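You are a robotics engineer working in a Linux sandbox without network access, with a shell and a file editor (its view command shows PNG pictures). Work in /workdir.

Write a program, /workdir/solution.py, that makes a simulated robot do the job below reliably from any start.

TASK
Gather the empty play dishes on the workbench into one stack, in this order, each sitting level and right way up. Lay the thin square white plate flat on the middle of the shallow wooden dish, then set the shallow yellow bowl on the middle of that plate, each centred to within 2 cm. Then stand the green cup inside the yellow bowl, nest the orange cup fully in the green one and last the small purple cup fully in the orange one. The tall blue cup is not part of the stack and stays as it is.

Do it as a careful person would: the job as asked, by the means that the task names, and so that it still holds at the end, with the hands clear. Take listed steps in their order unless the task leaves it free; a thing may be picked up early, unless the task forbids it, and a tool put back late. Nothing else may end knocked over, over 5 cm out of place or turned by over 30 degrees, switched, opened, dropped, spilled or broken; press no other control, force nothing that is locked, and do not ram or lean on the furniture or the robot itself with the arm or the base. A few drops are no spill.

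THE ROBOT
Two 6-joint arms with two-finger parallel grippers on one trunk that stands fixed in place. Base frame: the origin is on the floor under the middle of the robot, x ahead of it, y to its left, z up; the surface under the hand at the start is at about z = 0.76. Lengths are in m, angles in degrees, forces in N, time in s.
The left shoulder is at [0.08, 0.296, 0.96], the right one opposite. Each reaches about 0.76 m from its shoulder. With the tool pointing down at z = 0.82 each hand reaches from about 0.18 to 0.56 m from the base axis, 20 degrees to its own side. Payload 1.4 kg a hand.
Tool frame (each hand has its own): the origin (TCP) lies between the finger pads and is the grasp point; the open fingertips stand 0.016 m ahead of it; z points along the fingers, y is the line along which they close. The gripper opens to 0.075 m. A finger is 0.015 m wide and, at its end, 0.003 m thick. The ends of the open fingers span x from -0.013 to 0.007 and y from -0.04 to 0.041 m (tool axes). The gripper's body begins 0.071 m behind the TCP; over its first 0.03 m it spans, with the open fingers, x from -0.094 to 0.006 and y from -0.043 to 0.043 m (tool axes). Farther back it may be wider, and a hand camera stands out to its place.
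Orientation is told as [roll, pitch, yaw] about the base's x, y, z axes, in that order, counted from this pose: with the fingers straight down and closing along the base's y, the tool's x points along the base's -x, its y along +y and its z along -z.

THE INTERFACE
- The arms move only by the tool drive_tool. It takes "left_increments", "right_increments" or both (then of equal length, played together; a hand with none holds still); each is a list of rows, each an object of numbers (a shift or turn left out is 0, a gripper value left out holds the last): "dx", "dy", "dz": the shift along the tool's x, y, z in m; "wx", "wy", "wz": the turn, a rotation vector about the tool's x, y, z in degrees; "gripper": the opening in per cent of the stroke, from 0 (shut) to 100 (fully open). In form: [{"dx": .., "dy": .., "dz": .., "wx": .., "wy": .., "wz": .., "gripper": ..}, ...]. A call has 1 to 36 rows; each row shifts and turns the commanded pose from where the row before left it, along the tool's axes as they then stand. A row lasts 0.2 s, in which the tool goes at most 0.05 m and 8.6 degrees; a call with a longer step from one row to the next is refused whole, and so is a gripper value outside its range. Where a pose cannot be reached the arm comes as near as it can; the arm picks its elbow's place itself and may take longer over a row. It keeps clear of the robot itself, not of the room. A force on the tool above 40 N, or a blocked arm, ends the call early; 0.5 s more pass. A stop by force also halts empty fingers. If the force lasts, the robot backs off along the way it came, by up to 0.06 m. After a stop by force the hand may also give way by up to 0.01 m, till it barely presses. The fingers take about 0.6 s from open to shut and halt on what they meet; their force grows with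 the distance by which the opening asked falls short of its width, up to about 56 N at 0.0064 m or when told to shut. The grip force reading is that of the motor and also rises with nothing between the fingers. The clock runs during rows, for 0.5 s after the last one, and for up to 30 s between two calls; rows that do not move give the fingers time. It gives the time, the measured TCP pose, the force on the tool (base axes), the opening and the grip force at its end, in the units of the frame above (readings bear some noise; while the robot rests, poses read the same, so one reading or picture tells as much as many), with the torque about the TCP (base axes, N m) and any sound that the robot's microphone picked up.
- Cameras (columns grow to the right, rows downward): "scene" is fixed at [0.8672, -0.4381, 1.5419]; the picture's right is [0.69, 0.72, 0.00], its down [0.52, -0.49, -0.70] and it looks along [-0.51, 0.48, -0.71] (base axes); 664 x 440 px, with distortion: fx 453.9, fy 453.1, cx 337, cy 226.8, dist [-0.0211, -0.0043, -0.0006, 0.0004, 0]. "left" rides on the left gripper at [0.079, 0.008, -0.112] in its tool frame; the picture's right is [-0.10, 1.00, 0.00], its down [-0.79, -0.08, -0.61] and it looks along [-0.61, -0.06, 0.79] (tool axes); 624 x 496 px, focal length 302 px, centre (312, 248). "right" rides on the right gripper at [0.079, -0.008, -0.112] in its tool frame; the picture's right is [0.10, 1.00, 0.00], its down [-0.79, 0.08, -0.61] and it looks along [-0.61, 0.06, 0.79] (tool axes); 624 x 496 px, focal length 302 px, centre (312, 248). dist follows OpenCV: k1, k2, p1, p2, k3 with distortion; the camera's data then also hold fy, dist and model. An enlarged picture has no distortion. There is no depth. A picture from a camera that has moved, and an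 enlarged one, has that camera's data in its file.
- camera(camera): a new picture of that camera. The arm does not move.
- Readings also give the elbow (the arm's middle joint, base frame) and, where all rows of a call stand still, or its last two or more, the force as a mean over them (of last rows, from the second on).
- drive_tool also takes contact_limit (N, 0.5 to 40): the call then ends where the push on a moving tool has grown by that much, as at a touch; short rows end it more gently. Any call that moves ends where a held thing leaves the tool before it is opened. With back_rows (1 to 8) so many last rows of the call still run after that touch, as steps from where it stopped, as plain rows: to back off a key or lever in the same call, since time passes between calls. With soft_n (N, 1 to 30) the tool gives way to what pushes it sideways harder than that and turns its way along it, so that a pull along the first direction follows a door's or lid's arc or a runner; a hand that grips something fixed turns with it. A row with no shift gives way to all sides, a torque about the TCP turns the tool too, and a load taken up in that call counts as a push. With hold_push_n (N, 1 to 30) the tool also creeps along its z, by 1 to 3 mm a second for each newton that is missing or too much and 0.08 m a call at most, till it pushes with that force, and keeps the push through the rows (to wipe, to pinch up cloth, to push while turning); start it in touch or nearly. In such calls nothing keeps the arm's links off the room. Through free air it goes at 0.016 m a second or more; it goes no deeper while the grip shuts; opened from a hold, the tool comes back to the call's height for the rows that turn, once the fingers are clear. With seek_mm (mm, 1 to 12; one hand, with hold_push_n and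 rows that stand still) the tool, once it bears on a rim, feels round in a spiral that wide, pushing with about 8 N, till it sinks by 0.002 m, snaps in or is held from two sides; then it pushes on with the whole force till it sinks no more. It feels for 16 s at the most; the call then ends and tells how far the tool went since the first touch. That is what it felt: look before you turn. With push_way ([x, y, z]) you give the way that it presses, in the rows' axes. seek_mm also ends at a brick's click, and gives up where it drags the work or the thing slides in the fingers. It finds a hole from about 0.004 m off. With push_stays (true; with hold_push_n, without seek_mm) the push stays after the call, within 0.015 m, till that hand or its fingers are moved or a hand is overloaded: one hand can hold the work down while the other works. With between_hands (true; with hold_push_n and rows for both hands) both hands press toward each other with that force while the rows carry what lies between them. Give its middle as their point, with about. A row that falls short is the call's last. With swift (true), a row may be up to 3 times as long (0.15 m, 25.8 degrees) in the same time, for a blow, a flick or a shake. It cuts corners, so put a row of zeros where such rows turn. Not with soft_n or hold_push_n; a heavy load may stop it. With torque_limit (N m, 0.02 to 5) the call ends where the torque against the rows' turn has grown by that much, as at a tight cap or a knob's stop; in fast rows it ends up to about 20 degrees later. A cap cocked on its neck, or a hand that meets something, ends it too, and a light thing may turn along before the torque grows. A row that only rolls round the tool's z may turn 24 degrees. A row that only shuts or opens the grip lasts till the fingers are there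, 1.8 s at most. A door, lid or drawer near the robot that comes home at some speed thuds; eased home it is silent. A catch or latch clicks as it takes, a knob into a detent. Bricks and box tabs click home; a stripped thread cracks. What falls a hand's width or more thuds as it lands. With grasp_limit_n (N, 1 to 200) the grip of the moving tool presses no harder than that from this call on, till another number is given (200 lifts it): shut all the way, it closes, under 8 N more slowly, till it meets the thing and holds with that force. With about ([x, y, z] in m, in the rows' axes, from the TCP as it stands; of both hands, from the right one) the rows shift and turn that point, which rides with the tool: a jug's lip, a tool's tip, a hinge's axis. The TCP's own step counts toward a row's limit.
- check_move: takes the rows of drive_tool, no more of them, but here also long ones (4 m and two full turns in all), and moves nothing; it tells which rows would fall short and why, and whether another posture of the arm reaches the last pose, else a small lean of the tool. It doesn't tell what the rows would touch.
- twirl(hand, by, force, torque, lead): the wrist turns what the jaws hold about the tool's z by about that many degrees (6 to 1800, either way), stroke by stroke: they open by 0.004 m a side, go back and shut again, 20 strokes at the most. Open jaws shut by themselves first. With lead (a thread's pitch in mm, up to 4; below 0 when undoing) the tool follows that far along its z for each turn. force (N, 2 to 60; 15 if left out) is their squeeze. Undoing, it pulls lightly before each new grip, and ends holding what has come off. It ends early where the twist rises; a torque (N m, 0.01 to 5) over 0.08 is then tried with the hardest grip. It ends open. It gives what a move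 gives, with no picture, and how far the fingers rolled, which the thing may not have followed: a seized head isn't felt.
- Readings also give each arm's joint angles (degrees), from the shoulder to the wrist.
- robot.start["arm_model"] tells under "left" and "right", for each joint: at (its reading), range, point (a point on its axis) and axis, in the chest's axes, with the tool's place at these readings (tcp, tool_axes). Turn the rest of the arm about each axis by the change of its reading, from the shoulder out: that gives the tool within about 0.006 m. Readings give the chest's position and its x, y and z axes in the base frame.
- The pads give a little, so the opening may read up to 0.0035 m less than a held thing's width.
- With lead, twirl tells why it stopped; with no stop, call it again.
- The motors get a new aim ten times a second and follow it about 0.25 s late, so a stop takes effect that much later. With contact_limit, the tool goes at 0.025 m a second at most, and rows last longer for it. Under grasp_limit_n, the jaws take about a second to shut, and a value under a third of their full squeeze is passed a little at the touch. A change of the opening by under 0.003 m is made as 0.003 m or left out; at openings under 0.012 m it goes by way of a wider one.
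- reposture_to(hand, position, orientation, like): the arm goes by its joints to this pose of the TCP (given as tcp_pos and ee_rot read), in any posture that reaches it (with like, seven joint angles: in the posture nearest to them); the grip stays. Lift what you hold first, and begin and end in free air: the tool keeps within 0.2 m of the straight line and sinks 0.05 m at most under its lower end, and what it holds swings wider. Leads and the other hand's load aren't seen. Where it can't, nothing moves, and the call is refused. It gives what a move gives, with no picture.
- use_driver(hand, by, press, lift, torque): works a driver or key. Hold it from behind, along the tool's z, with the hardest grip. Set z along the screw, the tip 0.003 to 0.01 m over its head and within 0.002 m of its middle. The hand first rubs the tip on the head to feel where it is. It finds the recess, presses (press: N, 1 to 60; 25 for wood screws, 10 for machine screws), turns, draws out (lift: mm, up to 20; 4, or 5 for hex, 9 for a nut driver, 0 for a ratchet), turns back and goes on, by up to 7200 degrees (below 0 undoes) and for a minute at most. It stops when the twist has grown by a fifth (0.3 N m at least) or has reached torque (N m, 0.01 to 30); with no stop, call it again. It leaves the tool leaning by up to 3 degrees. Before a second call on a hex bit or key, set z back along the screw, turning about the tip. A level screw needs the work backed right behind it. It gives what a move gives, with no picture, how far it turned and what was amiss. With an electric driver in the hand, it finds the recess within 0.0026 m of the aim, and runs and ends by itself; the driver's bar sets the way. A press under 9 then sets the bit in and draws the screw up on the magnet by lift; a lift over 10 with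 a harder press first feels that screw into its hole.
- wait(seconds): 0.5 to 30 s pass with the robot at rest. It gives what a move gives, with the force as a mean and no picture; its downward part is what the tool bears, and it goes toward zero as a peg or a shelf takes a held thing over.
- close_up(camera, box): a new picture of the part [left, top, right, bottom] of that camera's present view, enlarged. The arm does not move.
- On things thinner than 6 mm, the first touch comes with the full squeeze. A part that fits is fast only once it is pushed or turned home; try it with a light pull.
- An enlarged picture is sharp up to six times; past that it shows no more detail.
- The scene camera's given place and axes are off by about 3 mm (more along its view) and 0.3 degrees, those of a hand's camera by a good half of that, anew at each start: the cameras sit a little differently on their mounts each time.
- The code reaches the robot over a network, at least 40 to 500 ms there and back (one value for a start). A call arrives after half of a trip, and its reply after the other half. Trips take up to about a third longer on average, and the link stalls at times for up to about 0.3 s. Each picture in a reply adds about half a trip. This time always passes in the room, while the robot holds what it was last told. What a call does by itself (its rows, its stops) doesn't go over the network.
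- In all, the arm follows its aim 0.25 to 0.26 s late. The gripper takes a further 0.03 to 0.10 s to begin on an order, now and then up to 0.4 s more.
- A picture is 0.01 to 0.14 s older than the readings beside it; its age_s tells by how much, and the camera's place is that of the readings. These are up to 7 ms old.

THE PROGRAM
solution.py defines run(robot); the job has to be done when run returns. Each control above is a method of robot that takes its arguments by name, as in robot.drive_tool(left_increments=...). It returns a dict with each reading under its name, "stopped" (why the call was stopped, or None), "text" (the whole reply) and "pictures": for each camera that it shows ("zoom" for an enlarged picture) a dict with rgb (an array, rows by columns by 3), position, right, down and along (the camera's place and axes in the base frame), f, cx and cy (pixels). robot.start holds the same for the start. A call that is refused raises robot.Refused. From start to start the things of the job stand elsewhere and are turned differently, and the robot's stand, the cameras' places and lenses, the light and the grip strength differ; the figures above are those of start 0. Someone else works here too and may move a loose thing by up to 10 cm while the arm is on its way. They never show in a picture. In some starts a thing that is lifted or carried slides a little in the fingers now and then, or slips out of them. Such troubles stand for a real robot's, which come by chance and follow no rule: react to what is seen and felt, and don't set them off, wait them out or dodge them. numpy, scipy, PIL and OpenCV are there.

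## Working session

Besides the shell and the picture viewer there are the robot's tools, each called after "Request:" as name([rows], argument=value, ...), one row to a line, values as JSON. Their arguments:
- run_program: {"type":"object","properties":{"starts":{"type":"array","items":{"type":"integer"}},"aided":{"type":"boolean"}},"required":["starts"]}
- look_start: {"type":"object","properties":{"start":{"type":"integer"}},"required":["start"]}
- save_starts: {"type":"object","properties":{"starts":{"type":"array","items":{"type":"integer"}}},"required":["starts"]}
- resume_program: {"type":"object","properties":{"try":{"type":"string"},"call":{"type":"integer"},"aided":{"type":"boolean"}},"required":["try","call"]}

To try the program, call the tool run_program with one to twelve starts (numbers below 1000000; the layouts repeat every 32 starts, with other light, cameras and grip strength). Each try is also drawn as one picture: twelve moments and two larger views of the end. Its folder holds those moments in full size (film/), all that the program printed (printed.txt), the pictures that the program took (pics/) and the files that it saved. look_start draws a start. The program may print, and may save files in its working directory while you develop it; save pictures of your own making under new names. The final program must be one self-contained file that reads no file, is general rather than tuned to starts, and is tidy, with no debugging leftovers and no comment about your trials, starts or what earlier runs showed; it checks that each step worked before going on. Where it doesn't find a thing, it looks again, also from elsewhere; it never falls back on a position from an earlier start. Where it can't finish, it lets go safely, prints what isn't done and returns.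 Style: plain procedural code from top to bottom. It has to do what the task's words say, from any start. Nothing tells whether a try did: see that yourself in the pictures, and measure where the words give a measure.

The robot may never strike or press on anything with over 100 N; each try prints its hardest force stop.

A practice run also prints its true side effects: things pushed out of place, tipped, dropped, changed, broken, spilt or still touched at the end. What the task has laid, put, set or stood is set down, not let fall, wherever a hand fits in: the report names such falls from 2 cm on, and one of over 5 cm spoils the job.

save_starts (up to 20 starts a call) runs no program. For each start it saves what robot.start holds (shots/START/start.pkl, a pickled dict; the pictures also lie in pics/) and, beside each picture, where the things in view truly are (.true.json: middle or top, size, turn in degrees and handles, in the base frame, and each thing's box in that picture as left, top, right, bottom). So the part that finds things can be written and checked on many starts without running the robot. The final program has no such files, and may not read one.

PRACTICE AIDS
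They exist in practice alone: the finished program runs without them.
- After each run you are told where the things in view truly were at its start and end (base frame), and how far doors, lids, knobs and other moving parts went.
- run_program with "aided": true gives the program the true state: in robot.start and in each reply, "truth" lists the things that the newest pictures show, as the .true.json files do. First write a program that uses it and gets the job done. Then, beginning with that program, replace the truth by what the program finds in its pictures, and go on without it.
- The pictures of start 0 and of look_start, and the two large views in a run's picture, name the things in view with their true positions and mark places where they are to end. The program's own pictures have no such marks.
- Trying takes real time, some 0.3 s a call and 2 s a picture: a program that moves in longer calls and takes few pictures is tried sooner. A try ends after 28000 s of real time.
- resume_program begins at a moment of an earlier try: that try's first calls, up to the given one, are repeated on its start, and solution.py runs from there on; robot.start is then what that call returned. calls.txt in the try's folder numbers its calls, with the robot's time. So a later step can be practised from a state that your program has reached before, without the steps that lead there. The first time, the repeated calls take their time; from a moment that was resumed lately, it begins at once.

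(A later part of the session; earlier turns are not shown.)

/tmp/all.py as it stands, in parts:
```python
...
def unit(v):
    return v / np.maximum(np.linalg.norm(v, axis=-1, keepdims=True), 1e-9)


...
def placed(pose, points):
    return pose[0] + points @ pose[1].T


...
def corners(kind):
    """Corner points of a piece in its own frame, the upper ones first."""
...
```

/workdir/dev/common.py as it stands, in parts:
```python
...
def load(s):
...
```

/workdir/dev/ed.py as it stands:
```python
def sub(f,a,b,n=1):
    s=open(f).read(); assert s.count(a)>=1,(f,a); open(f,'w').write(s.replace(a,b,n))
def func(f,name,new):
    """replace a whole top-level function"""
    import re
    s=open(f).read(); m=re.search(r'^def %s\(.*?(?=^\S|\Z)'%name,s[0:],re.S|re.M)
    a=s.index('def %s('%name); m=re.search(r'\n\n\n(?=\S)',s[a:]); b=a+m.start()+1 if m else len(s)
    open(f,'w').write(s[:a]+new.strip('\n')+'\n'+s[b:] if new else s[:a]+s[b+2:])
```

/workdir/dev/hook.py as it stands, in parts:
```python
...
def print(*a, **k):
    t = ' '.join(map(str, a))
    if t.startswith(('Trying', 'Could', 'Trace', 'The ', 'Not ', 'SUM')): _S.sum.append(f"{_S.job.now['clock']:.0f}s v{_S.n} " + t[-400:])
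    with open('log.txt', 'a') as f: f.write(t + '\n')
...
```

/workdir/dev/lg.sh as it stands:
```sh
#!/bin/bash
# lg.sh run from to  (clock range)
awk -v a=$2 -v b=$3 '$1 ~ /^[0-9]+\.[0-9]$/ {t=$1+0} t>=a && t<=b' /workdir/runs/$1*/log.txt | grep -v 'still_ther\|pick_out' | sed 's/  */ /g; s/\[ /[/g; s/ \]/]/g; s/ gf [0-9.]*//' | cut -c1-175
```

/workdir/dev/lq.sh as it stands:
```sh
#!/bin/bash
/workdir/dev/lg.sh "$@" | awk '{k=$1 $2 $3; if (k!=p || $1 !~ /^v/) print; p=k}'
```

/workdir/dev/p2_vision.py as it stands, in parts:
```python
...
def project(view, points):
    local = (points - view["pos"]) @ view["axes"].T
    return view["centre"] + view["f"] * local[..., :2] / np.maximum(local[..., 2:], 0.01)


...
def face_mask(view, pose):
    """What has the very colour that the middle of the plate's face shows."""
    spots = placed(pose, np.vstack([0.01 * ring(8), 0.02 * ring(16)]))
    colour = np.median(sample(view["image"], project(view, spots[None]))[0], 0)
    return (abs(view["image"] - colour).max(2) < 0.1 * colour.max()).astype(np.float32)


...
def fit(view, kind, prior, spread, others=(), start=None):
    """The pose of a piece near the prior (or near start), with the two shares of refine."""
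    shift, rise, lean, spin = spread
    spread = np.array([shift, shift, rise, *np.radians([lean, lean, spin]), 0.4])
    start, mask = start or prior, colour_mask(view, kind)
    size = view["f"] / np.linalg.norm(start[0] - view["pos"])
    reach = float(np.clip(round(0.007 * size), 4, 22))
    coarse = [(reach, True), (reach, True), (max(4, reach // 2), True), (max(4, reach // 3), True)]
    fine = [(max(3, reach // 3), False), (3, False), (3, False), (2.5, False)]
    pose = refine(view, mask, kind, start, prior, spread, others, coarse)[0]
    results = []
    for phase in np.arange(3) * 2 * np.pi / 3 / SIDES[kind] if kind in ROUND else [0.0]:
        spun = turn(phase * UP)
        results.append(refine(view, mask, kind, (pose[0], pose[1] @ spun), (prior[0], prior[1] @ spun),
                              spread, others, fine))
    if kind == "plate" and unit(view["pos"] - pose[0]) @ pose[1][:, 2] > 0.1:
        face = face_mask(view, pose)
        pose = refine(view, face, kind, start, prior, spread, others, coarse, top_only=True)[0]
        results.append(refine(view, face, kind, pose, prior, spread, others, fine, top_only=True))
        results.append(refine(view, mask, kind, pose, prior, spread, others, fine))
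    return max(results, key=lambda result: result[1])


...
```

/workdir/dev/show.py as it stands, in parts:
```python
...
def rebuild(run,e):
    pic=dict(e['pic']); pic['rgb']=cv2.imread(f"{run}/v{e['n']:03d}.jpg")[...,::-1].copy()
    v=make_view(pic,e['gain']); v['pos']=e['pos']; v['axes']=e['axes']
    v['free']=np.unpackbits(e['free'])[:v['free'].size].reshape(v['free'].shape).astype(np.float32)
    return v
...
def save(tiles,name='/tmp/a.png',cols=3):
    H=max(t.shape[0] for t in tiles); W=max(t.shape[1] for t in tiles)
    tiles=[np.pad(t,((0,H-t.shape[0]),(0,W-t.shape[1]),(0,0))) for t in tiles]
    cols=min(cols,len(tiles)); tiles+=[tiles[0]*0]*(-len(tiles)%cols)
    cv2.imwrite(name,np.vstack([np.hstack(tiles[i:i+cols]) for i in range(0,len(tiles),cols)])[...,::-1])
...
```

```bash
cd /workdir/dev; sed -i 's/        results.append(refine(view, mask, kind, pose, prior, spread, others, fine))/&\n        results.append(refine(view, face, kind, pose, prior, spread, others, fine))/' p2_vision.py
cat > t21.py <<'EOF'
import sys,pickle,glob
exec(open('/workdir/dev/show.py').read().split("if __name__")[0])
_ref=refine; L=[]
def refine(*a,**k):
    r=_ref(*a,**k); L.append(r); return r
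tiles=[]
for name,n in (('013_start3',9),('022_start30',9),('017_start9',12),('027_start17',9),('013_start2',9),('022_start13',9)):
    run='/workdir/runs/'+name; log=pickle.load(open(run+'/fits.pkl','rb'))
    E=[e for e in log if e['kind']=='plate' and e['n']==n]; v=rebuild(run,E[0]); best=None
    for e in E:
        L.clear(); r=fit(v,'plate',e['prior'],e['spread'],e['others'],e['start'])
        if best is None or r[1]>best[0][1]: best=r,list(L)
    l=best[1]; ray=unit(l[3][0][0]-v['pos'])
    print(name,' '.join(f"{x[1]:.2f}:{(x[0][0]-l[3][0][0])@ray*1000:+.1f}" for x in l))
    px=project(v,placed(l[3][0],corners('plate'))); c=px.mean(0).astype(int); x0,y0=np.clip(c-[100,120],0,[424,256])
    img=cv2.resize((np.clip(v['image'],0,1)*255).astype(np.uint8)[y0:y0+240,x0:x0+200],None,fx=3,fy=3,interpolation=cv2.INTER_CUBIC)
    for x,col in ((l[3],(255,0,0)),(l[5],(0,200,0))):
        for q in (project(v,placed(x[0],corners('plate')))-[x0,y0]+0.5)*3-0.5: cv2.circle(img,tuple(int(round(t)) for t in q),2,col,-1)
    tiles.append(img)
save(tiles)
EOF
python3 t21.py
```

```text
013_start3 0.60:-4.6 0.73:-5.0 0.89:+3.2 0.86:+0.0 0.71:-2.0 0.79:+4.4
022_start30 0.65:-0.4 0.74:-0.6 0.89:+2.6 0.87:+0.0 0.72:+3.1 0.87:+4.3
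017_start9 0.35:-20.2 0.46:-16.4 0.85:+3.7 0.85:+0.0 0.74:+0.9 0.78:+3.2
027_start17 0.62:-1.0 0.71:-2.5 0.90:+6.9 0.85:+0.0 0.79:+8.3 0.81:+8.7
013_start2 0.63:+3.3 0.79:+6.8 0.88:+7.3 0.85:+0.0 0.79:+6.8 0.88:+10.9
022_start13 0.89:+3.8 0.98:+7.5 0.76:+8.8 0.78:+0.0 0.98:+7.5 0.78:+7.7
```

View /tmp/a.png

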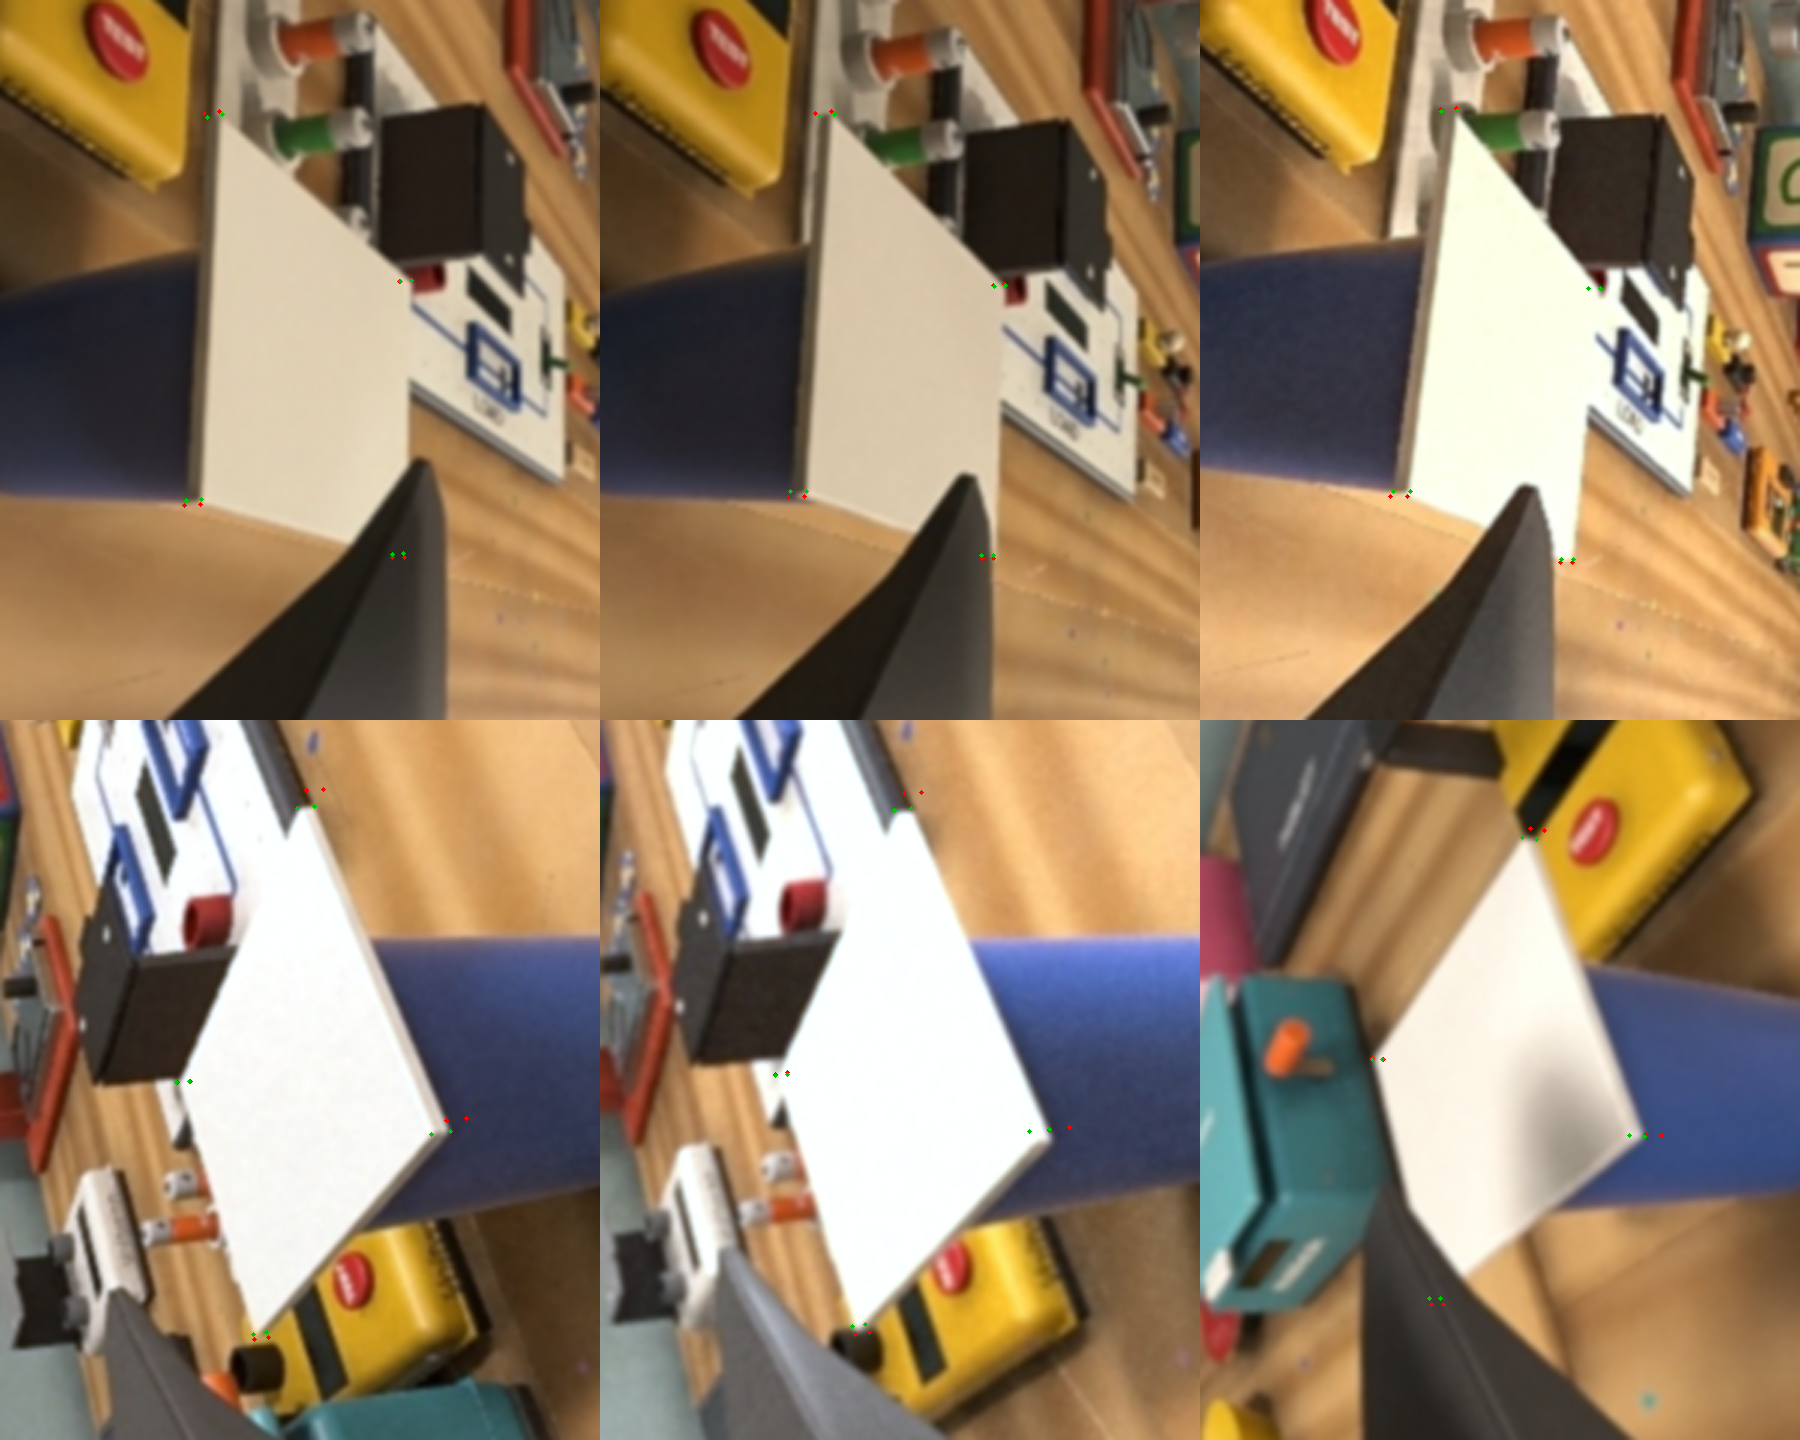

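```bash
cd /workdir/dev; python3 - <<'EOF'
from ed import *
f='p2_vision.py'
sub(f,'''        face = face_mask(view, pose)
''','''        face = mask * face_mask(view, pose)
''')
sub(f,'''        results.append(refine(view, face, kind, pose, prior, spread, others, fine, top_only=True))
        results.append(refine(view, mask, kind, pose, prior, spread, others, fine))
        results.append(refine(view, face, kind, pose, prior, spread, others, fine))
''','''        results.append(refine(view, face, kind, pose, prior, spread, others, fine))
''')
EOF
cat > t22.py <<'EOF'
import sys,pickle,glob,collections
exec(open('/workdir/dev/show.py').read().split("if __name__")[0])
np.set_printoptions(precision=1,suppress=True,linewidth=200)
S=collections.defaultdict(list)
for run in sorted(glob.glob('/workdir/runs/017*')+glob.glob('/workdir/runs/02[27]*')):
    try: log=pickle.load(open(run+'/fits.pkl','rb'))
    except Exception: continue
    es=[e for e in log if e['kind']=='plate' and 'plate' in e['T']]
    for n in sorted(set(e['n'] for e in es)):
        if n>40: continue
        E=[e for e in es if e['n']==n]; v=rebuild(run,E[0]); old=max((e['result'] for e in E),key=lambda r:r[1])
        new=max((fit(v,'plate',e['prior'],e['spread'],e['others'],e['start']) for e in E),key=lambda r:r[1])
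        c=np.array(E[0]['T']['plate']['centre']); err=lambda r:(r[0][0]+0.002*r[0][1][:,2]-c)*1000
        d=np.linalg.norm(err(new)-err(old)); by=E[0]['by']+('W' if len(E)>1 and E[0]['by']=='sight' else '')
        S[by].append((old[1],new[1],np.linalg.norm(err(old)),np.linalg.norm(err(new)),d))
        if (d>3 or new[1]<old[1]-0.08) and by!='sightW': print(run[-11:],n,by,f"old {old[1]:.2f}",err(old),f"new {new[1]:.2f} s {new[2]:.2f}",err(new))
for k,a in S.items(): a=np.array(a); print(k,len(a),'mean',np.round(a.mean(0),2).tolist(),'min',np.round(a.min(0)[:2],2).tolist())
EOF
python3 t22.py
```

```text
017_start10 2 pick_out old 0.67 [ 6.6  4.1 -0.1] new 0.99 s 1.00 [ 6.3 -2.5 -0.4]
017_start10 13 watch_plate old 0.99 [5.6 4.1 2.9] new 0.99 s 0.88 [ 5.8 -1.8 -1.4]
017_start10 14 watch_plate old 0.95 [5.5 5.1 4.4] new 0.97 s 0.88 [6.2 1.5 1.9]
017_start10 30 still_there old 0.83 [ 5.3  0.5 -0. ] new 0.73 s 0.62 [ 6.4 -2.9  0. ]
017_start13 13 watch_plate old 0.81 [ 0.3 -9.3  3.6] new 1.00 s 0.79 [ 2.5 -4.5 -0.1]
017_start13 14 watch_plate old 0.83 [ -0.6 -10.2   4.5] new 0.99 s 0.81 [ 1.8 -7.4  2.6]
017_start14 2 pick_out old 0.66 [ 3.1  6.8 -0.2] new 1.00 s 1.00 [-2.   1.7 -0. ]
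017_start14 16 pick_out old 0.51 [ 0.7  5.  -0.1] new 0.98 s 0.99 [-3.5  0.7 -0.4]
017_start14 17 pick_out old 0.50 [-76.6 969.2  -0.1] new 0.49 s 1.00 [-82.6 969.2   0. ]
017_start14 18 pick_out old 0.32 [ 96.5 405.   -0.2] new 0.30 s 1.00 [ 96.5 408.3  -0.2]
017_start14 19 pick_out old 0.51 [-82.1 201.4   0. ] new 0.50 s 1.00 [-88.1 201.5   0.1]
017_start14 20 pick_out old 0.30 [ -42.9  329.3 -100. ] new 0.31 s 1.00 [-42.9 322.2 -99.9]
017_start14 22 pick_out old 0.24 [ -22.5  955.  -100.2] new 0.19 s 1.00 [ -28.4  956.7 -100.1]
017_start14 26 still_there old 0.21 [-76.3 179.7   0. ] new 0.15 s 0.97 [-79.  177.    0.1]
017_start14 28 pick_out old 0.58 [ 0.8  5.2 -0.2] new 0.98 s 1.00 [-3.6  0.7 -0.4]
017_start14 33 watch_plate old 0.01 [202.  243.3 -22.1] new 0.01 s 0.86 [188.8 239.4 -19.2]
017_start14 36 pick_out old 0.65 [ 2.2  6.  -0.1] new 0.98 s 1.00 [-2.9  0.6 -0.4]
/017_start5 2 pick_out old 0.66 [ 2.2 -2.8  0. ] new 0.98 s 1.00 [ 2.1 -9.2 -0. ]
/017_start5 17 watch_plate old 0.72 [1.1 2.2 0.4] new 0.99 s 0.89 [ 0.4 -6.6  0.5]
/017_start5 22 still_there old 1.00 [ 1.7 -5.8 -0. ] new 0.84 s 1.00 [ 1.4 -7.7  0. ]
/017_start5 28 sight old 0.99 [ 1.6 -5.3  1.4] new 0.74 s 0.54 [ 2.6 -5.3  2. ]
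/017_start5 29 sight old 0.96 [ 2.  -4.7  0.2] new 0.80 s 0.54 [ 2.9 -4.7  0.7]
/017_start5 30 sight old 0.97 [ 1.8 -5.8 -0. ] new 0.86 s 0.53 [ 3.1 -5.7  1.1]
/017_start5 32 still_there old 0.75 [ 1.  -5.4  0. ] new 0.74 s 0.54 [ 0.8 -8.7  0. ]
/017_start8 13 watch_plate old 0.99 [-4.4 -0.9  3.5] new 0.99 s 0.90 [-5.5  1.7 -0.4]
/017_start8 30 still_there old 0.79 [-5.1  0.7 -0. ] new 0.64 s 0.59 [-6.6  2.2 -0. ]
/017_start8 33 still_there old 0.79 [-5.1  0.8 -0. ] new 0.69 s 0.59 [-5.3  2.3 -0. ]
/017_start8 36 still_there old 0.79 [-5.1  0.8 -0. ] new 0.69 s 0.59 [-5.4  2.3 -0. ]
/017_start9 2 pick_out old 0.68 [-2.  10.3 -0. ] new 0.97 s 1.00 [-2.3  7.2 -0.4]
/017_start9 29 sight old 0.89 [ 3.   9.4 -1.1] new 0.95 s 0.56 [3.3 9.2 1.9]
/017_start9 33 still_there old 0.68 [ 0.1  6.2 -0. ] new 0.67 s 0.52 [-1.4  3.5 -0. ]
022_start11 22 still_there old 1.00 [-2.2 -1.4 -0.1] new 0.92 s 1.00 [-3.2 -1.5 -0.2]
022_start14 1 still_there old 0.96 [-0.3  3.6  0. ] new 0.93 s 1.00 [-2.7  1.2  0. ]
022_start14 13 still_there old 0.21 [ 63.8  37.2 100. ] new 0.23 s 1.00 [ 66.2  39.2 100. ]
022_start14 18 pick_out old 0.21 [300.5 577.9 100.1] new 0.21 s 1.00 [296.5 576.2 100.2]
022_start14 19 pick_out old 0.30 [ 22.1 341.5   0. ] new 0.29 s 1.00 [ 22.2 337.    0.1]
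022_start14 22 pick_out old 0.26 [215.7 556.2   0. ] new 0.27 s 0.87 [208.8 554.5   0.1]
022_start14 24 pick_out old 0.30 [ 21.9 312.3  -0. ] new 0.30 s 1.00 [ 21.9 316.8  -0. ]
022_start14 25 pick_out old 0.73 [628.6 423.1 100.3] new 0.80 s 0.52 [623.6 416.7 100.3]
022_start14 31 pick_out old 0.26 [175.3 930.7  99.9] new 0.27 s 1.00 [180.  929.3  99.8]
022_start14 32 pick_out old 0.30 [ 22.  344.3   0. ] new 0.30 s 1.00 [ 22.2 338.9   0.1]
022_start14 35 pick_out old 0.26 [215.7 556.2   0. ] new 0.27 s 0.87 [208.6 554.4   0.1]
022_start15 21 still_there old 0.99 [-7.7  5.7 -0.1] new 0.83 s 1.00 [-8.7  4.8 -0.2]
022_start29 20 still_there old 1.00 [ 5.6  1.4 -0.1] new 0.88 s 1.00 [ 5.1  1.3 -0.1]
022_start29 23 still_there old 1.00 [ 5.6  1.4 -0.1] new 0.89 s 1.00 [ 5.1  1.3 -0.1]
022_start29 33 still_there old 0.69 [5.9 1.6 0. ] new 0.61 s 0.60 [ 7.2 -0.2  0. ]
022_start30 20 still_there old 0.95 [ 0.6 -1.2 -0.1] new 0.71 s 1.00 [ 0.2 -2.5 -0.2]
022_start30 30 still_there old 0.69 [ 0.6 -1.2 -0. ] new 0.54 s 0.60 [-2.1 -3.   0. ]
027_start14 1 still_there old 0.96 [-0.3  3.6  0. ] new 0.93 s 1.00 [-2.7  1.2  0. ]
027_start14 14 watch_plate old 0.98 [0.1 2.5 0.4] new 0.90 s 0.87 [-0.3  1.8 -0.1]
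027_start14 20 still_there old 0.98 [-0.1  2.5 -0.1] new 0.73 s 1.00 [-0.4  0.6 -0.1]
027_start14 30 still_there old 0.67 [-0.   2.9 -0. ] new 0.59 s 0.63 [-3.6  0.1  0. ]
027_start17 34 sight old 0.91 [ 1.4  3.8 -0.6] new 0.82 s 0.50 [2.5 4.1 0.9]
027_start18 20 still_there old 0.97 [-3.5 -3.2 -0.1] new 0.86 s 1.00 [-3.6 -3.2 -0. ]
027_start19 18 watch_plate old 0.95 [12.5 -3.6 11. ] new 0.85 s 0.93 [11.6 -2.1  8.5]
027_start19 19 watch_plate old 0.96 [11.5 -2.9 10.4] new 0.83 s 0.91 [12.3 -2.2  9.6]
027_start19 25 still_there old 0.83 [ 5.1  0.5 -0.1] new 0.70 s 1.00 [ 4.5  1.2 -0.2]
027_start19 35 still_there old 0.51 [ 5.1  0.6 -0. ] new 0.42 s 0.60 [2.2 1.4 0. ]
still_there 61 mean [0.85, 0.79, 35.44, 35.52, 1.57] min [0.0, 0.0]
pick_out 50 mean [0.56, 0.61, 357.99, 357.38, 2.81] min [0.2, 0.17]
sightW 39 mean [0.89, 0.89, 55.56, 56.22, 5.37] min [0.06, 0.07]
sight 110 mean [0.85, 0.84, 5.6, 5.69, 0.55] min [0.0, 0.0]
watch_plate 50 mean [0.92, 0.93, 18.71, 18.41, 1.64] min [0.01, 0.01]
```

```bash
cd /workdir/dev; python3 - <<'EOF'
from ed import *
f='p2_vision.py'
s=open(f).read()
a=s.index('    if kind == "plate" and unit(view["pos"] - pose[0]) @ pose[1][:, 2] > 0.1:'); b=s.index('    return max(results, key=lambda result: result[1])')
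s=s[:a]+'''    from_above = unit(view["pos"] - pose[0]) @ pose[1][:, 2] > 0.3
    if kind == "plate" and from_above and rise < 0.005:
        results.append(refine(view, mask, kind, pose, prior, spread, others, fine, top_only=True))
    elif kind == "plate" and from_above:
        face = mask * face_mask(view, pose)
        pose = refine(view, face, kind, start, prior, spread, others, coarse, top_only=True)[0]
        results.append(refine(view, face, kind, pose, prior, spread, others, fine))
'''+s[b:]
s=s.replace('''    from_above = unit(view["pos"] - pose[0]) @ pose[1][:, 2] > 0.3
''','''    from_above = unit(view["pos"] - pose[0]) @ pose[1][:, 2] > 0.35
''')
open(f,'w').write(s)
EOF
python3 t22.py | tail -12; ./lq.sh 027_start19 440 500 | head -60
```

```text
/017_start5 2 pick_out old 0.66 [ 2.2 -2.8  0. ] new 1.00 s 1.00 [ 2.2 -8.5  0.1]
/017_start5 17 watch_plate old 0.72 [1.1 2.2 0.4] new 0.99 s 0.89 [ 0.8 -6.5  0.6]
/017_start8 13 watch_plate old 0.99 [-4.4 -0.9  3.5] new 0.99 s 0.90 [-5.5  1.7 -0.4]
/017_start9 29 sight old 0.89 [ 3.   9.4 -1.1] new 0.95 s 0.56 [3.3 9.2 1.9]
022_start14 18 pick_out old 0.21 [300.5 577.9 100.1] new 0.24 s 1.00 [297.9 575.4 100.1]
022_start14 31 pick_out old 0.26 [175.3 930.7  99.9] new 0.27 s 1.00 [180.  929.3  99.8]
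027_start17 36 still_there old 0.85 [-0.1  6.5  0. ] new 0.84 s 0.57 [ 1.  2. -0.]
still_there 61 mean [0.85, 0.85, 35.44, 35.31, 0.24] min [0.0, 0.0]
pick_out 50 mean [0.56, 0.61, 357.99, 357.93, 1.61] min [0.2, 0.19]
sightW 39 mean [0.89, 0.89, 55.56, 56.22, 5.37] min [0.06, 0.07]
sight 110 mean [0.85, 0.85, 5.6, 5.59, 0.15] min [0.0, 0.0]
watch_plate 50 mean [0.92, 0.94, 18.71, 18.38, 1.12] min [0.01, 0.02]
 441.9 take_vessel:travel r rows 36 at [522. -111.6 920.7] miss [32.5 -103.9 27.7] F [0.5 -0.5 1.] open 29.7 q [22 25 89 27 14 -22] 
 444.1 take_vessel:travel r rows 8 at [486. -5.2 892.] miss [-3.5 2.5 -1.] F [-0.2 0.1 1.5] open 29.7 q [35 29 91 18 15 -27] 
 v096 sight green a 0.95 s 0.68 dp [-2.9 -6.3 1.1] dr [-0.7 1.1 -0.7] | true [547. 13. 807.] tilt 3 err [2.4 -4.5 -0.5]
 error right [12.1 -15.7 -24.] [-5.2 3.1 -0.1]
 446.8 take_vessel:reach r rows 5 at [515.3 28.2 860.8] miss [0.3 -0.5 0.4] F [-5.7 -3.3 -1.7] open 29.7 q [36 40 79 20 13 -26] 
 v097 sight green a 0.98 s 0.65 dp [-1.6 2.4 -0.5] dr [0.1 0.1 -1.] | true [547. 13. 807.] tilt 3 err [3.3 3.9 -2.]
 error right [13.5 -18. -23.5] [-5.3 3. -0.1]
 448.7 take_vessel:reach r rows 5 at [514.4 29.5 833.5] miss [-0.6 0.8 1.] F [-0.5 0.3 1.3] open 29.7 q [36 43 82 15 13 -26] 
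 v098 sight green a 0.99 s 0.59 dp [-0.1 0.9 -0.7] dr [-0.8 0.7 20.5] | true [547. 13. 807.] tilt 3 err [4.8 2.3 -2.2]
 error right [13.4 -18.8 -23.] [-5.4 2.8 -0.1]
 450.1 take_vessel:reach r rows 2 at [513.6 27.6 829.3] miss [-1.3 -1.1 -3.1] F [-2.5 -0.2 0.6] open 29.7 q [36 43 82 15 13 -26] 
 451.1 take_vessel:reach r rows 2 at [515.3 27.9 832.4] miss [0.4 -0.8 -0.] F [-0.9 -1.3 -2.8] open 29.7 q [36 43 81 15 13 -26] 
 453.1 take_vessel:grip r rows 5 at [518.5 29.7 837.6] miss [3.6 1. 5.2] F [4.2 3.3 -0.8] open 3.8 q [36 43 81 15 13 -26] 
 454.8 take_vessel:drive r rows 5 at [516.3 27.8 856.1] miss [-2.2 -1.9 -6.5] F [-1.4 -0.8 -3.] open 3.8 q [36 41 79 19 13 -26] 
 v099 check_hold green a 0.50 s 0.67 dp [5.5 -2.1 1.3] dr [-1.9 -6.2 -7.1] | true [547. 15. 827.] tilt 10 err [4.8 -3.3 -2.3]
Trying again: the green is not in the fingers.
 456.4 back_off:grip r rows 3 at [516.4 27.9 856.3] miss [-2.1 -1.8 -6.3] F [-0.8 -0.1 -2.3] open 3.8 q [36 41 79 19 13 -26] 
 458.7 back_off:travel r rows 8 at [517.3 29.7 869.8] miss [-1.2 0. -2.8] F [3.4 0.8 1.2] open 3.8 q [36 41 77 22 13 -26] 
SEAT pl 6/10mm 0/0d | bo 14/10mm 0/0d
 462.8 stack_vessel:travel r rows 12 at [441.7 83.1 896.7] miss [0.7 1.7 4.6] F [1.2 0.2 1.9] open 3.8 q [49 35 81 23 -8 6] 
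 v102 check_hold green a 0.57 s 0.87 dp [4.5 -2.8 2.8] dr [-4.5 1.4 -5.1] | true [467. 52. 867.] tilt 8 err [2.9 4.5 -1.8]
 v102 sight bowl a 0.96 s 0.60 dp [-5.8 4. -1.3] dr [1.9 -1.3 15.8] | true [549. 14. 789.] tilt 0 err [-0.4 3. -1.8]
 error right [21.4 -18. -22.4] [-7.5 3.8 -0.1]
 466.8 stack_vessel:travel r rows 11 at [525.2 38. 887.] miss [-0.8 -0.3 1.4] F [0.1 -0.1 1.8] open 3.8 q [38 37 83 12 1 0] 
 v103 check_hold green a 0.95 s 0.86 dp [-3.3 -1.3 1.8] dr [-1.4 3.1 -2.1] | true [539. 15. 853.] tilt 3 err [13.4 -2.3 3.2]
 v103 sight bowl a 0.94 s 0.49 dp [6.1 -5.2 4.1] dr [-1.3 -0. 0.3] | true [549. 14. 789.] tilt 0 err [11.9 -5. 3.6]
 error right [15.4 -15.5 -25.8] [-6.2 3.8 -0.1]
 468.7 stack_vessel:reach r rows 3 at [525.6 37.8 873.7] miss [-0.4 -0.4 -3.3] F [-1.1 -0.2 1.1] open 3.8 q [38 37 86 7 0 -1] 
 469.7 stack_vessel:reach r rows 2 at [526.4 38. 875.4] miss [0.4 -0.2 -1.6] F [4.1 3.9 -1.8] open 3.8 q [38 37 87 6 0 -1] 
 470.8 stack_vessel:reach r rows 2 at [525.6 36.9 876.1] miss [-0.4 -1.3 -0.9] F [0.6 -0.1 -3.5] open 3.8 q [38 36 87 7 0 -1] 
 471.8 stack_vessel:reach r rows 2 at [527.9 39.8 880.8] miss [1.9 1.6 3.8] F [2.6 2.3 -0.8] open 3.8 q [38 36 86 6 0 -1] 
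 472.8 stack_vessel:reach r rows 2 at [524.9 38.5 878.2] miss [-1.1 0.3 1.2] F [-0.7 0.2 -1.3] open 3.8 q [38 36 87 6 0 -1] 
 v104 check_hold green a 0.93 s 0.87 dp [0. -0.3 -0.3] dr [0.2 0.1 -0.4] | true [547. 13. 846.] tilt 0 err [6.9 1. 1.9]
 v104 sight bowl a 0.94 s 0.55 dp [-0.6 0.1 2.] dr [-0. 0. 0.] | true [549. 14. 789.] tilt 0 err [5.2 -0.1 1.5]
 error right [15.9 -15.6 -27.7] [-6.2 3.8 -0.1]
 475.1 stack_vessel:reach r rows 5 at [524.3 38.2 845.3] miss [-1.7 -0.5 0.1] F [0. 0.6 2.2] open 3.8 q [38 39 89 2 0 -1] 
 v105 check_hold green a 0.97 s 0.56 dp [-0.4 0.5 -0.1] dr [0.4 0.1 20.2] | true [547. 12. 817.] tilt 1 err [5.7 1.7 -2.1]
 v105 sight bowl a 0.85 s 0.80 dp [-0.3 1.5 -1.6] dr [0.3 -0.4 0.9] | true [549. 14. 789.] tilt 0 err [5.3 1.1 -2.1]
 error right [16.8 -16.7 -26.] [-6.5 4.2 -0.]
 477.1 stack_vessel:reach r rows 3 at [526.7 37.9 842.8] miss [0.5 -0.4 0.5] F [0.4 -0.6 1.5] open 3.8 q [38 39 90 0 0 -1] 
 478.7 stack_vessel:drive r rows 5 at [527.1 39.7 836.8] miss [0.9 1.4 1.5] F [0. 0.3 1.9] open 3.8 q [38 40 91 -3 0 -1] 
 v106 check_hold green a 0.94 s 0.53 dp [0.1 1.1 0.] dr [0.5 0.1 2.6] | true [550. 13. 807.] tilt 1 err [6.1 3.1 -0.5]
 v106 sight bowl a 0.86 s 0.79 dp [1.6 1.9 -0.7] dr [0.1 -0. -0.2] | true [550. 14. 788.] tilt 0 err [6.4 1.6 -0.2]
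 error right [15.2 -18.5 -25.4] [-6.6 4.2 -0.]
SEAT level [-0.3 0.1 1.2] 0.5090113724386988 1 [0. -1. 19.]
 481.0 level_in_bowl:drive r rows 5 at [527. 39. 836.9] miss [1.5 1.1 5.5] F [-0.5 -0.5 3.7] open 3.8 q [38 40 91 -4 0 -1] 
 482.0 level_in_bowl:drive r rows 2 at [527. 39. 836.9] miss [0. 0. -0.5] F [-0.7 -0.8 3.1] open 3.8 q [38 40 91 -4 0 -1] 
 483.0 level_in_bowl:grip r rows 2 at [527.2 38.7 836.8] miss [0.2 -0.3 -0.6] F [-0.1 -0.6 2.4] open 4.3 q [38 40 91 -4 0 -1] 
 484.0 level_in_bowl:grip r rows 2 at [526.8 39.3 836.7] miss [-0.2 0.3 -0.7] F [-1.4 0.1 3.7] open 4.3 q [38 40 91 -4 0 0] 
 485.4 stack_vessel:let_go r rows 2 at [526.9 39.1 836.5] miss [-0.1 0.1 -0.9] F [-0.5 0.2 2.8] open 30.5 q [38 40 91 -4 0 0] 
 487.3 stack_vessel:let_go r rows 6 at [525. 38. 867.7] miss [-1.9 -1.1 -8.8] F [-0.3 -2.3 -3.9] open 30.5 q [38 37 88 3 0 -1] 
 495.1 park:travel r rows 36 at [418.1 -488. 1035.5] miss [131.7 38.3 -33.2] F [3.2 -0.9 0.5] open 30.5 q [-29 7 81 61 7 -2] 
 498.3 park:travel r rows 12 at [286.1 -528.5 1074.7] miss [-0.3 -2.2 6.] F [3.3 -3.2 4.] open 30.5 q [-50 -2 79 78 9 -2] 
 v109 measure green a 0.97 s 0.68 dp [-0.2 0.7 -0.1] dr [0.8 -3.4 24.4] | true [552. 16. 807.] tilt 3 err [5.5 0.6 -1.1]
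SEAT pl 6/10mm 0/0d | bo 19/14mm 0/0d | gr 1/1mm 3/3d
```

```bash
cd /workdir/dev; python3 show.py 027_start19 98 99 102 103; ./lq.sh 027_start18 650 700 | head -60
```

```text
 652.9 stack_vessel:travel l rows 36 at [420.2 87.1 927.1] miss [-30.6 19.5 38.7] F [6.4 -5.5 0.8] open 5.0 q [-36 48 48 85 9 22] 
 658.5 stack_vessel:travel l rows 25 at [452.8 67.4 890.1] miss [2. -0.2 1.7] F [0.5 -2. 0.8] open 5.0 q [-38 28 92 46 5 109] 
 v131 check_hold green a 0.94 s 0.64 dp [-0.3 -4.2 -6.5] dr [-8.1 -8.7 2.3] | true [440. 92. 857.] tilt 12 err [-6.6 -1.3 -4.7]
 v131 sight bowl a 0.92 s 0.81 dp [-8. 5.3 -4.3] dr [-0.6 0.3 6.4] | true [491. 23. 789.] tilt 0 err [-7.4 -2.1 -4.8]
 error left [4.1 -5.9 -2.4] [3.5 1.2 -3.2]
 665.0 stack_vessel:travel l rows 22 at [510.4 -9.5 879.4] miss [-5.9 3.3 -4.3] F [-6. 5.5 -2.3] open 5.0 q [-40 65 29 82 5 107] 
 v132 check_hold green a 0.79 s 0.65 dp [-0.1 0.8 -0.8] dr [0.3 0.3 -0.4] | true [486. 28. 846.] tilt 3 err [0.4 -9.5 0.4]
 v132 sight bowl a 0.92 s 0.57 dp [0.7 -1.5 0.] dr [1.1 0.2 0.4] | true [491. 23. 789.] tilt 0 err [1.2 -9.5 -0.5]
 error left [3.1 -2.3 -2.] [2.5 1. -3.2]
 667.1 stack_vessel:reach l rows 3 at [513.7 -9.8 875.3] miss [-2.2 3.4 -2.5] F [3.6 -2.5 -1.1] open 5.0 q [-41 66 28 81 6 107] 
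 668.4 stack_vessel:reach l rows 3 at [496.5 3.1 853.8] miss [-19.4 16.3 -24.] F [8.5 -5.3 -3.5] open 5.0 q [-41 67 31 83 6 106] 
 669.3 stack_vessel:reach l rows 6 at [496.5 3. 854.2] miss [-19.4 16.2 -23.6] F [7.8 -5.1 -2.1] open 5.0 q [-41 66 32 83 6 106] clock: 669.3 left_tcp_pos: [0.4934, 0.0053, 0.
 671.1 stack_vessel:reach l rows 6 at [498.8 2. 877.6] miss [-17.1 15.2 -0.2] F [7.5 -5.7 -0.9] open 5.0 q [-41 63 32 83 6 107] 
 672.0 stack_vessel:reach l rows 4 at [496.4 3.3 873.6] miss [-19.5 16.5 -4.2] F [-4.4 3.4 -3.] open 5.0 q [-41 63 33 83 6 106] clock: 672.0 left_tcp_pos: [0.4933, 0.0056, 0.8
Trying again: the left arm falls short of its aim.
 673.3 back_off:grip l rows 3 at [496.6 3.7 873.6] miss [-19.3 16.9 -4.2] F [-2.4 2.5 -1.7] open 5.0 q [-41 64 33 83 6 106] 
 674.8 back_off:drive l rows 4 at [515.6 -13.3 894.5] miss [5.2 -3.8 15.2] F [-6.8 6. -3.4] open 5.0 q [-41 64 28 81 6 107] 
 675.7 back_off:travel l rows 36 at [507. -5.8 889.1] miss [52. -38. 20.5] F [7.1 -6.1 -0.3] open 5.0 q [-41 64 29 83 6 107] clock: 675.7 left_tcp_pos: [0.5039, -0.0035, 0.891
Trying again: the left arm cannot follow its way.
 677.0 back_off:grip l rows 3 at [505.6 -4.9 886.5] miss [50.6 -37.1 17.9] F [7.3 -5.5 -0.6] open 5.0 q [-41 64 30 83 6 107] 
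 678.1 back_off:travel l rows 36 at [499.6 1.4 917.4] miss [44.6 -30.8 48.8] F [5.4 -4. 0.9] open 5.0 q [-41 59 33 84 6 107] clock: 678.1 left_tcp_pos: [0.4965, 0.0037, 0.9194
Trying again: the left arm cannot follow its way.
 679.4 back_off:grip l rows 3 at [499.5 1.4 917.4] miss [44.5 -30.8 48.8] F [4.9 -4.1 0.6] open 5.0 q [-41 59 33 84 6 107] 
 687.3 back_off:travel l rows 36 at [462.3 25.2 929.1] miss [7.3 -7. 60.5] F [-5.6 3.4 -4.] open 5.0 q [-30 57 32 83 -7 -29] 
 689.0 back_off:travel l rows 21 at [448.1 29.9 938.6] miss [-6.9 -2.3 70.] F [7.1 -4.5 0.7] open 5.0 q [-28 53 38 85 -8 -47] clock: 689.0 left_tcp_pos: [0.445, 0.0322, 0.9406
Trying again: the left arm cannot follow its way.
 690.2 back_off:grip l rows 3 at [448.1 29.9 938.5] miss [-6.9 -2.3 69.9] F [5.5 -3.6 -0.3] open 5.0 q [-28 53 38 85 -8 -47] 
 694.3 back_off:travel l rows 17 at [440.1 39. 877.7] miss [-14.9 6.8 9.1] F [5.8 -2.3 0.3] open 5.0 q [-24 36 85 51 -15 -93] 
 v134 measure bowl a 0.79 s 0.77 dp [-5.8 16.7 3.9] dr [1.3 1. 2.1] | true [474. 39. 789.] tilt 0 err [-2.1 -6.2 3.4]
SEAT pl 11/10mm 0/0d | bo 18/20mm 2/0d
 699.3 stack_vessel:travel l rows 11 at [361.9 82.7 893.9] miss [0.4 -0.8 0.4] F [-0.1 0.6 2.] open 5.0 q [-25 18 105 53 -7 -93] 
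 v135 check_hold green a 1.00 s 0.62 dp [-0.5 1.2 1.2] dr [-0.3 -0.1 0.2] | true [393. 81. 861.] tilt 2 err [4.2 -5.8 2.5]
 v135 sight bowl a 0.81 s 0.72 dp [3.9 -1.4 0.8] dr [-2.7 -1.3 14.1] | true [474. 39. 789.] tilt 0 err [1.3 -6.6 4.2]
 error left [2.2 -6.9 2.2] [5.2 2.5 -3.2]
```

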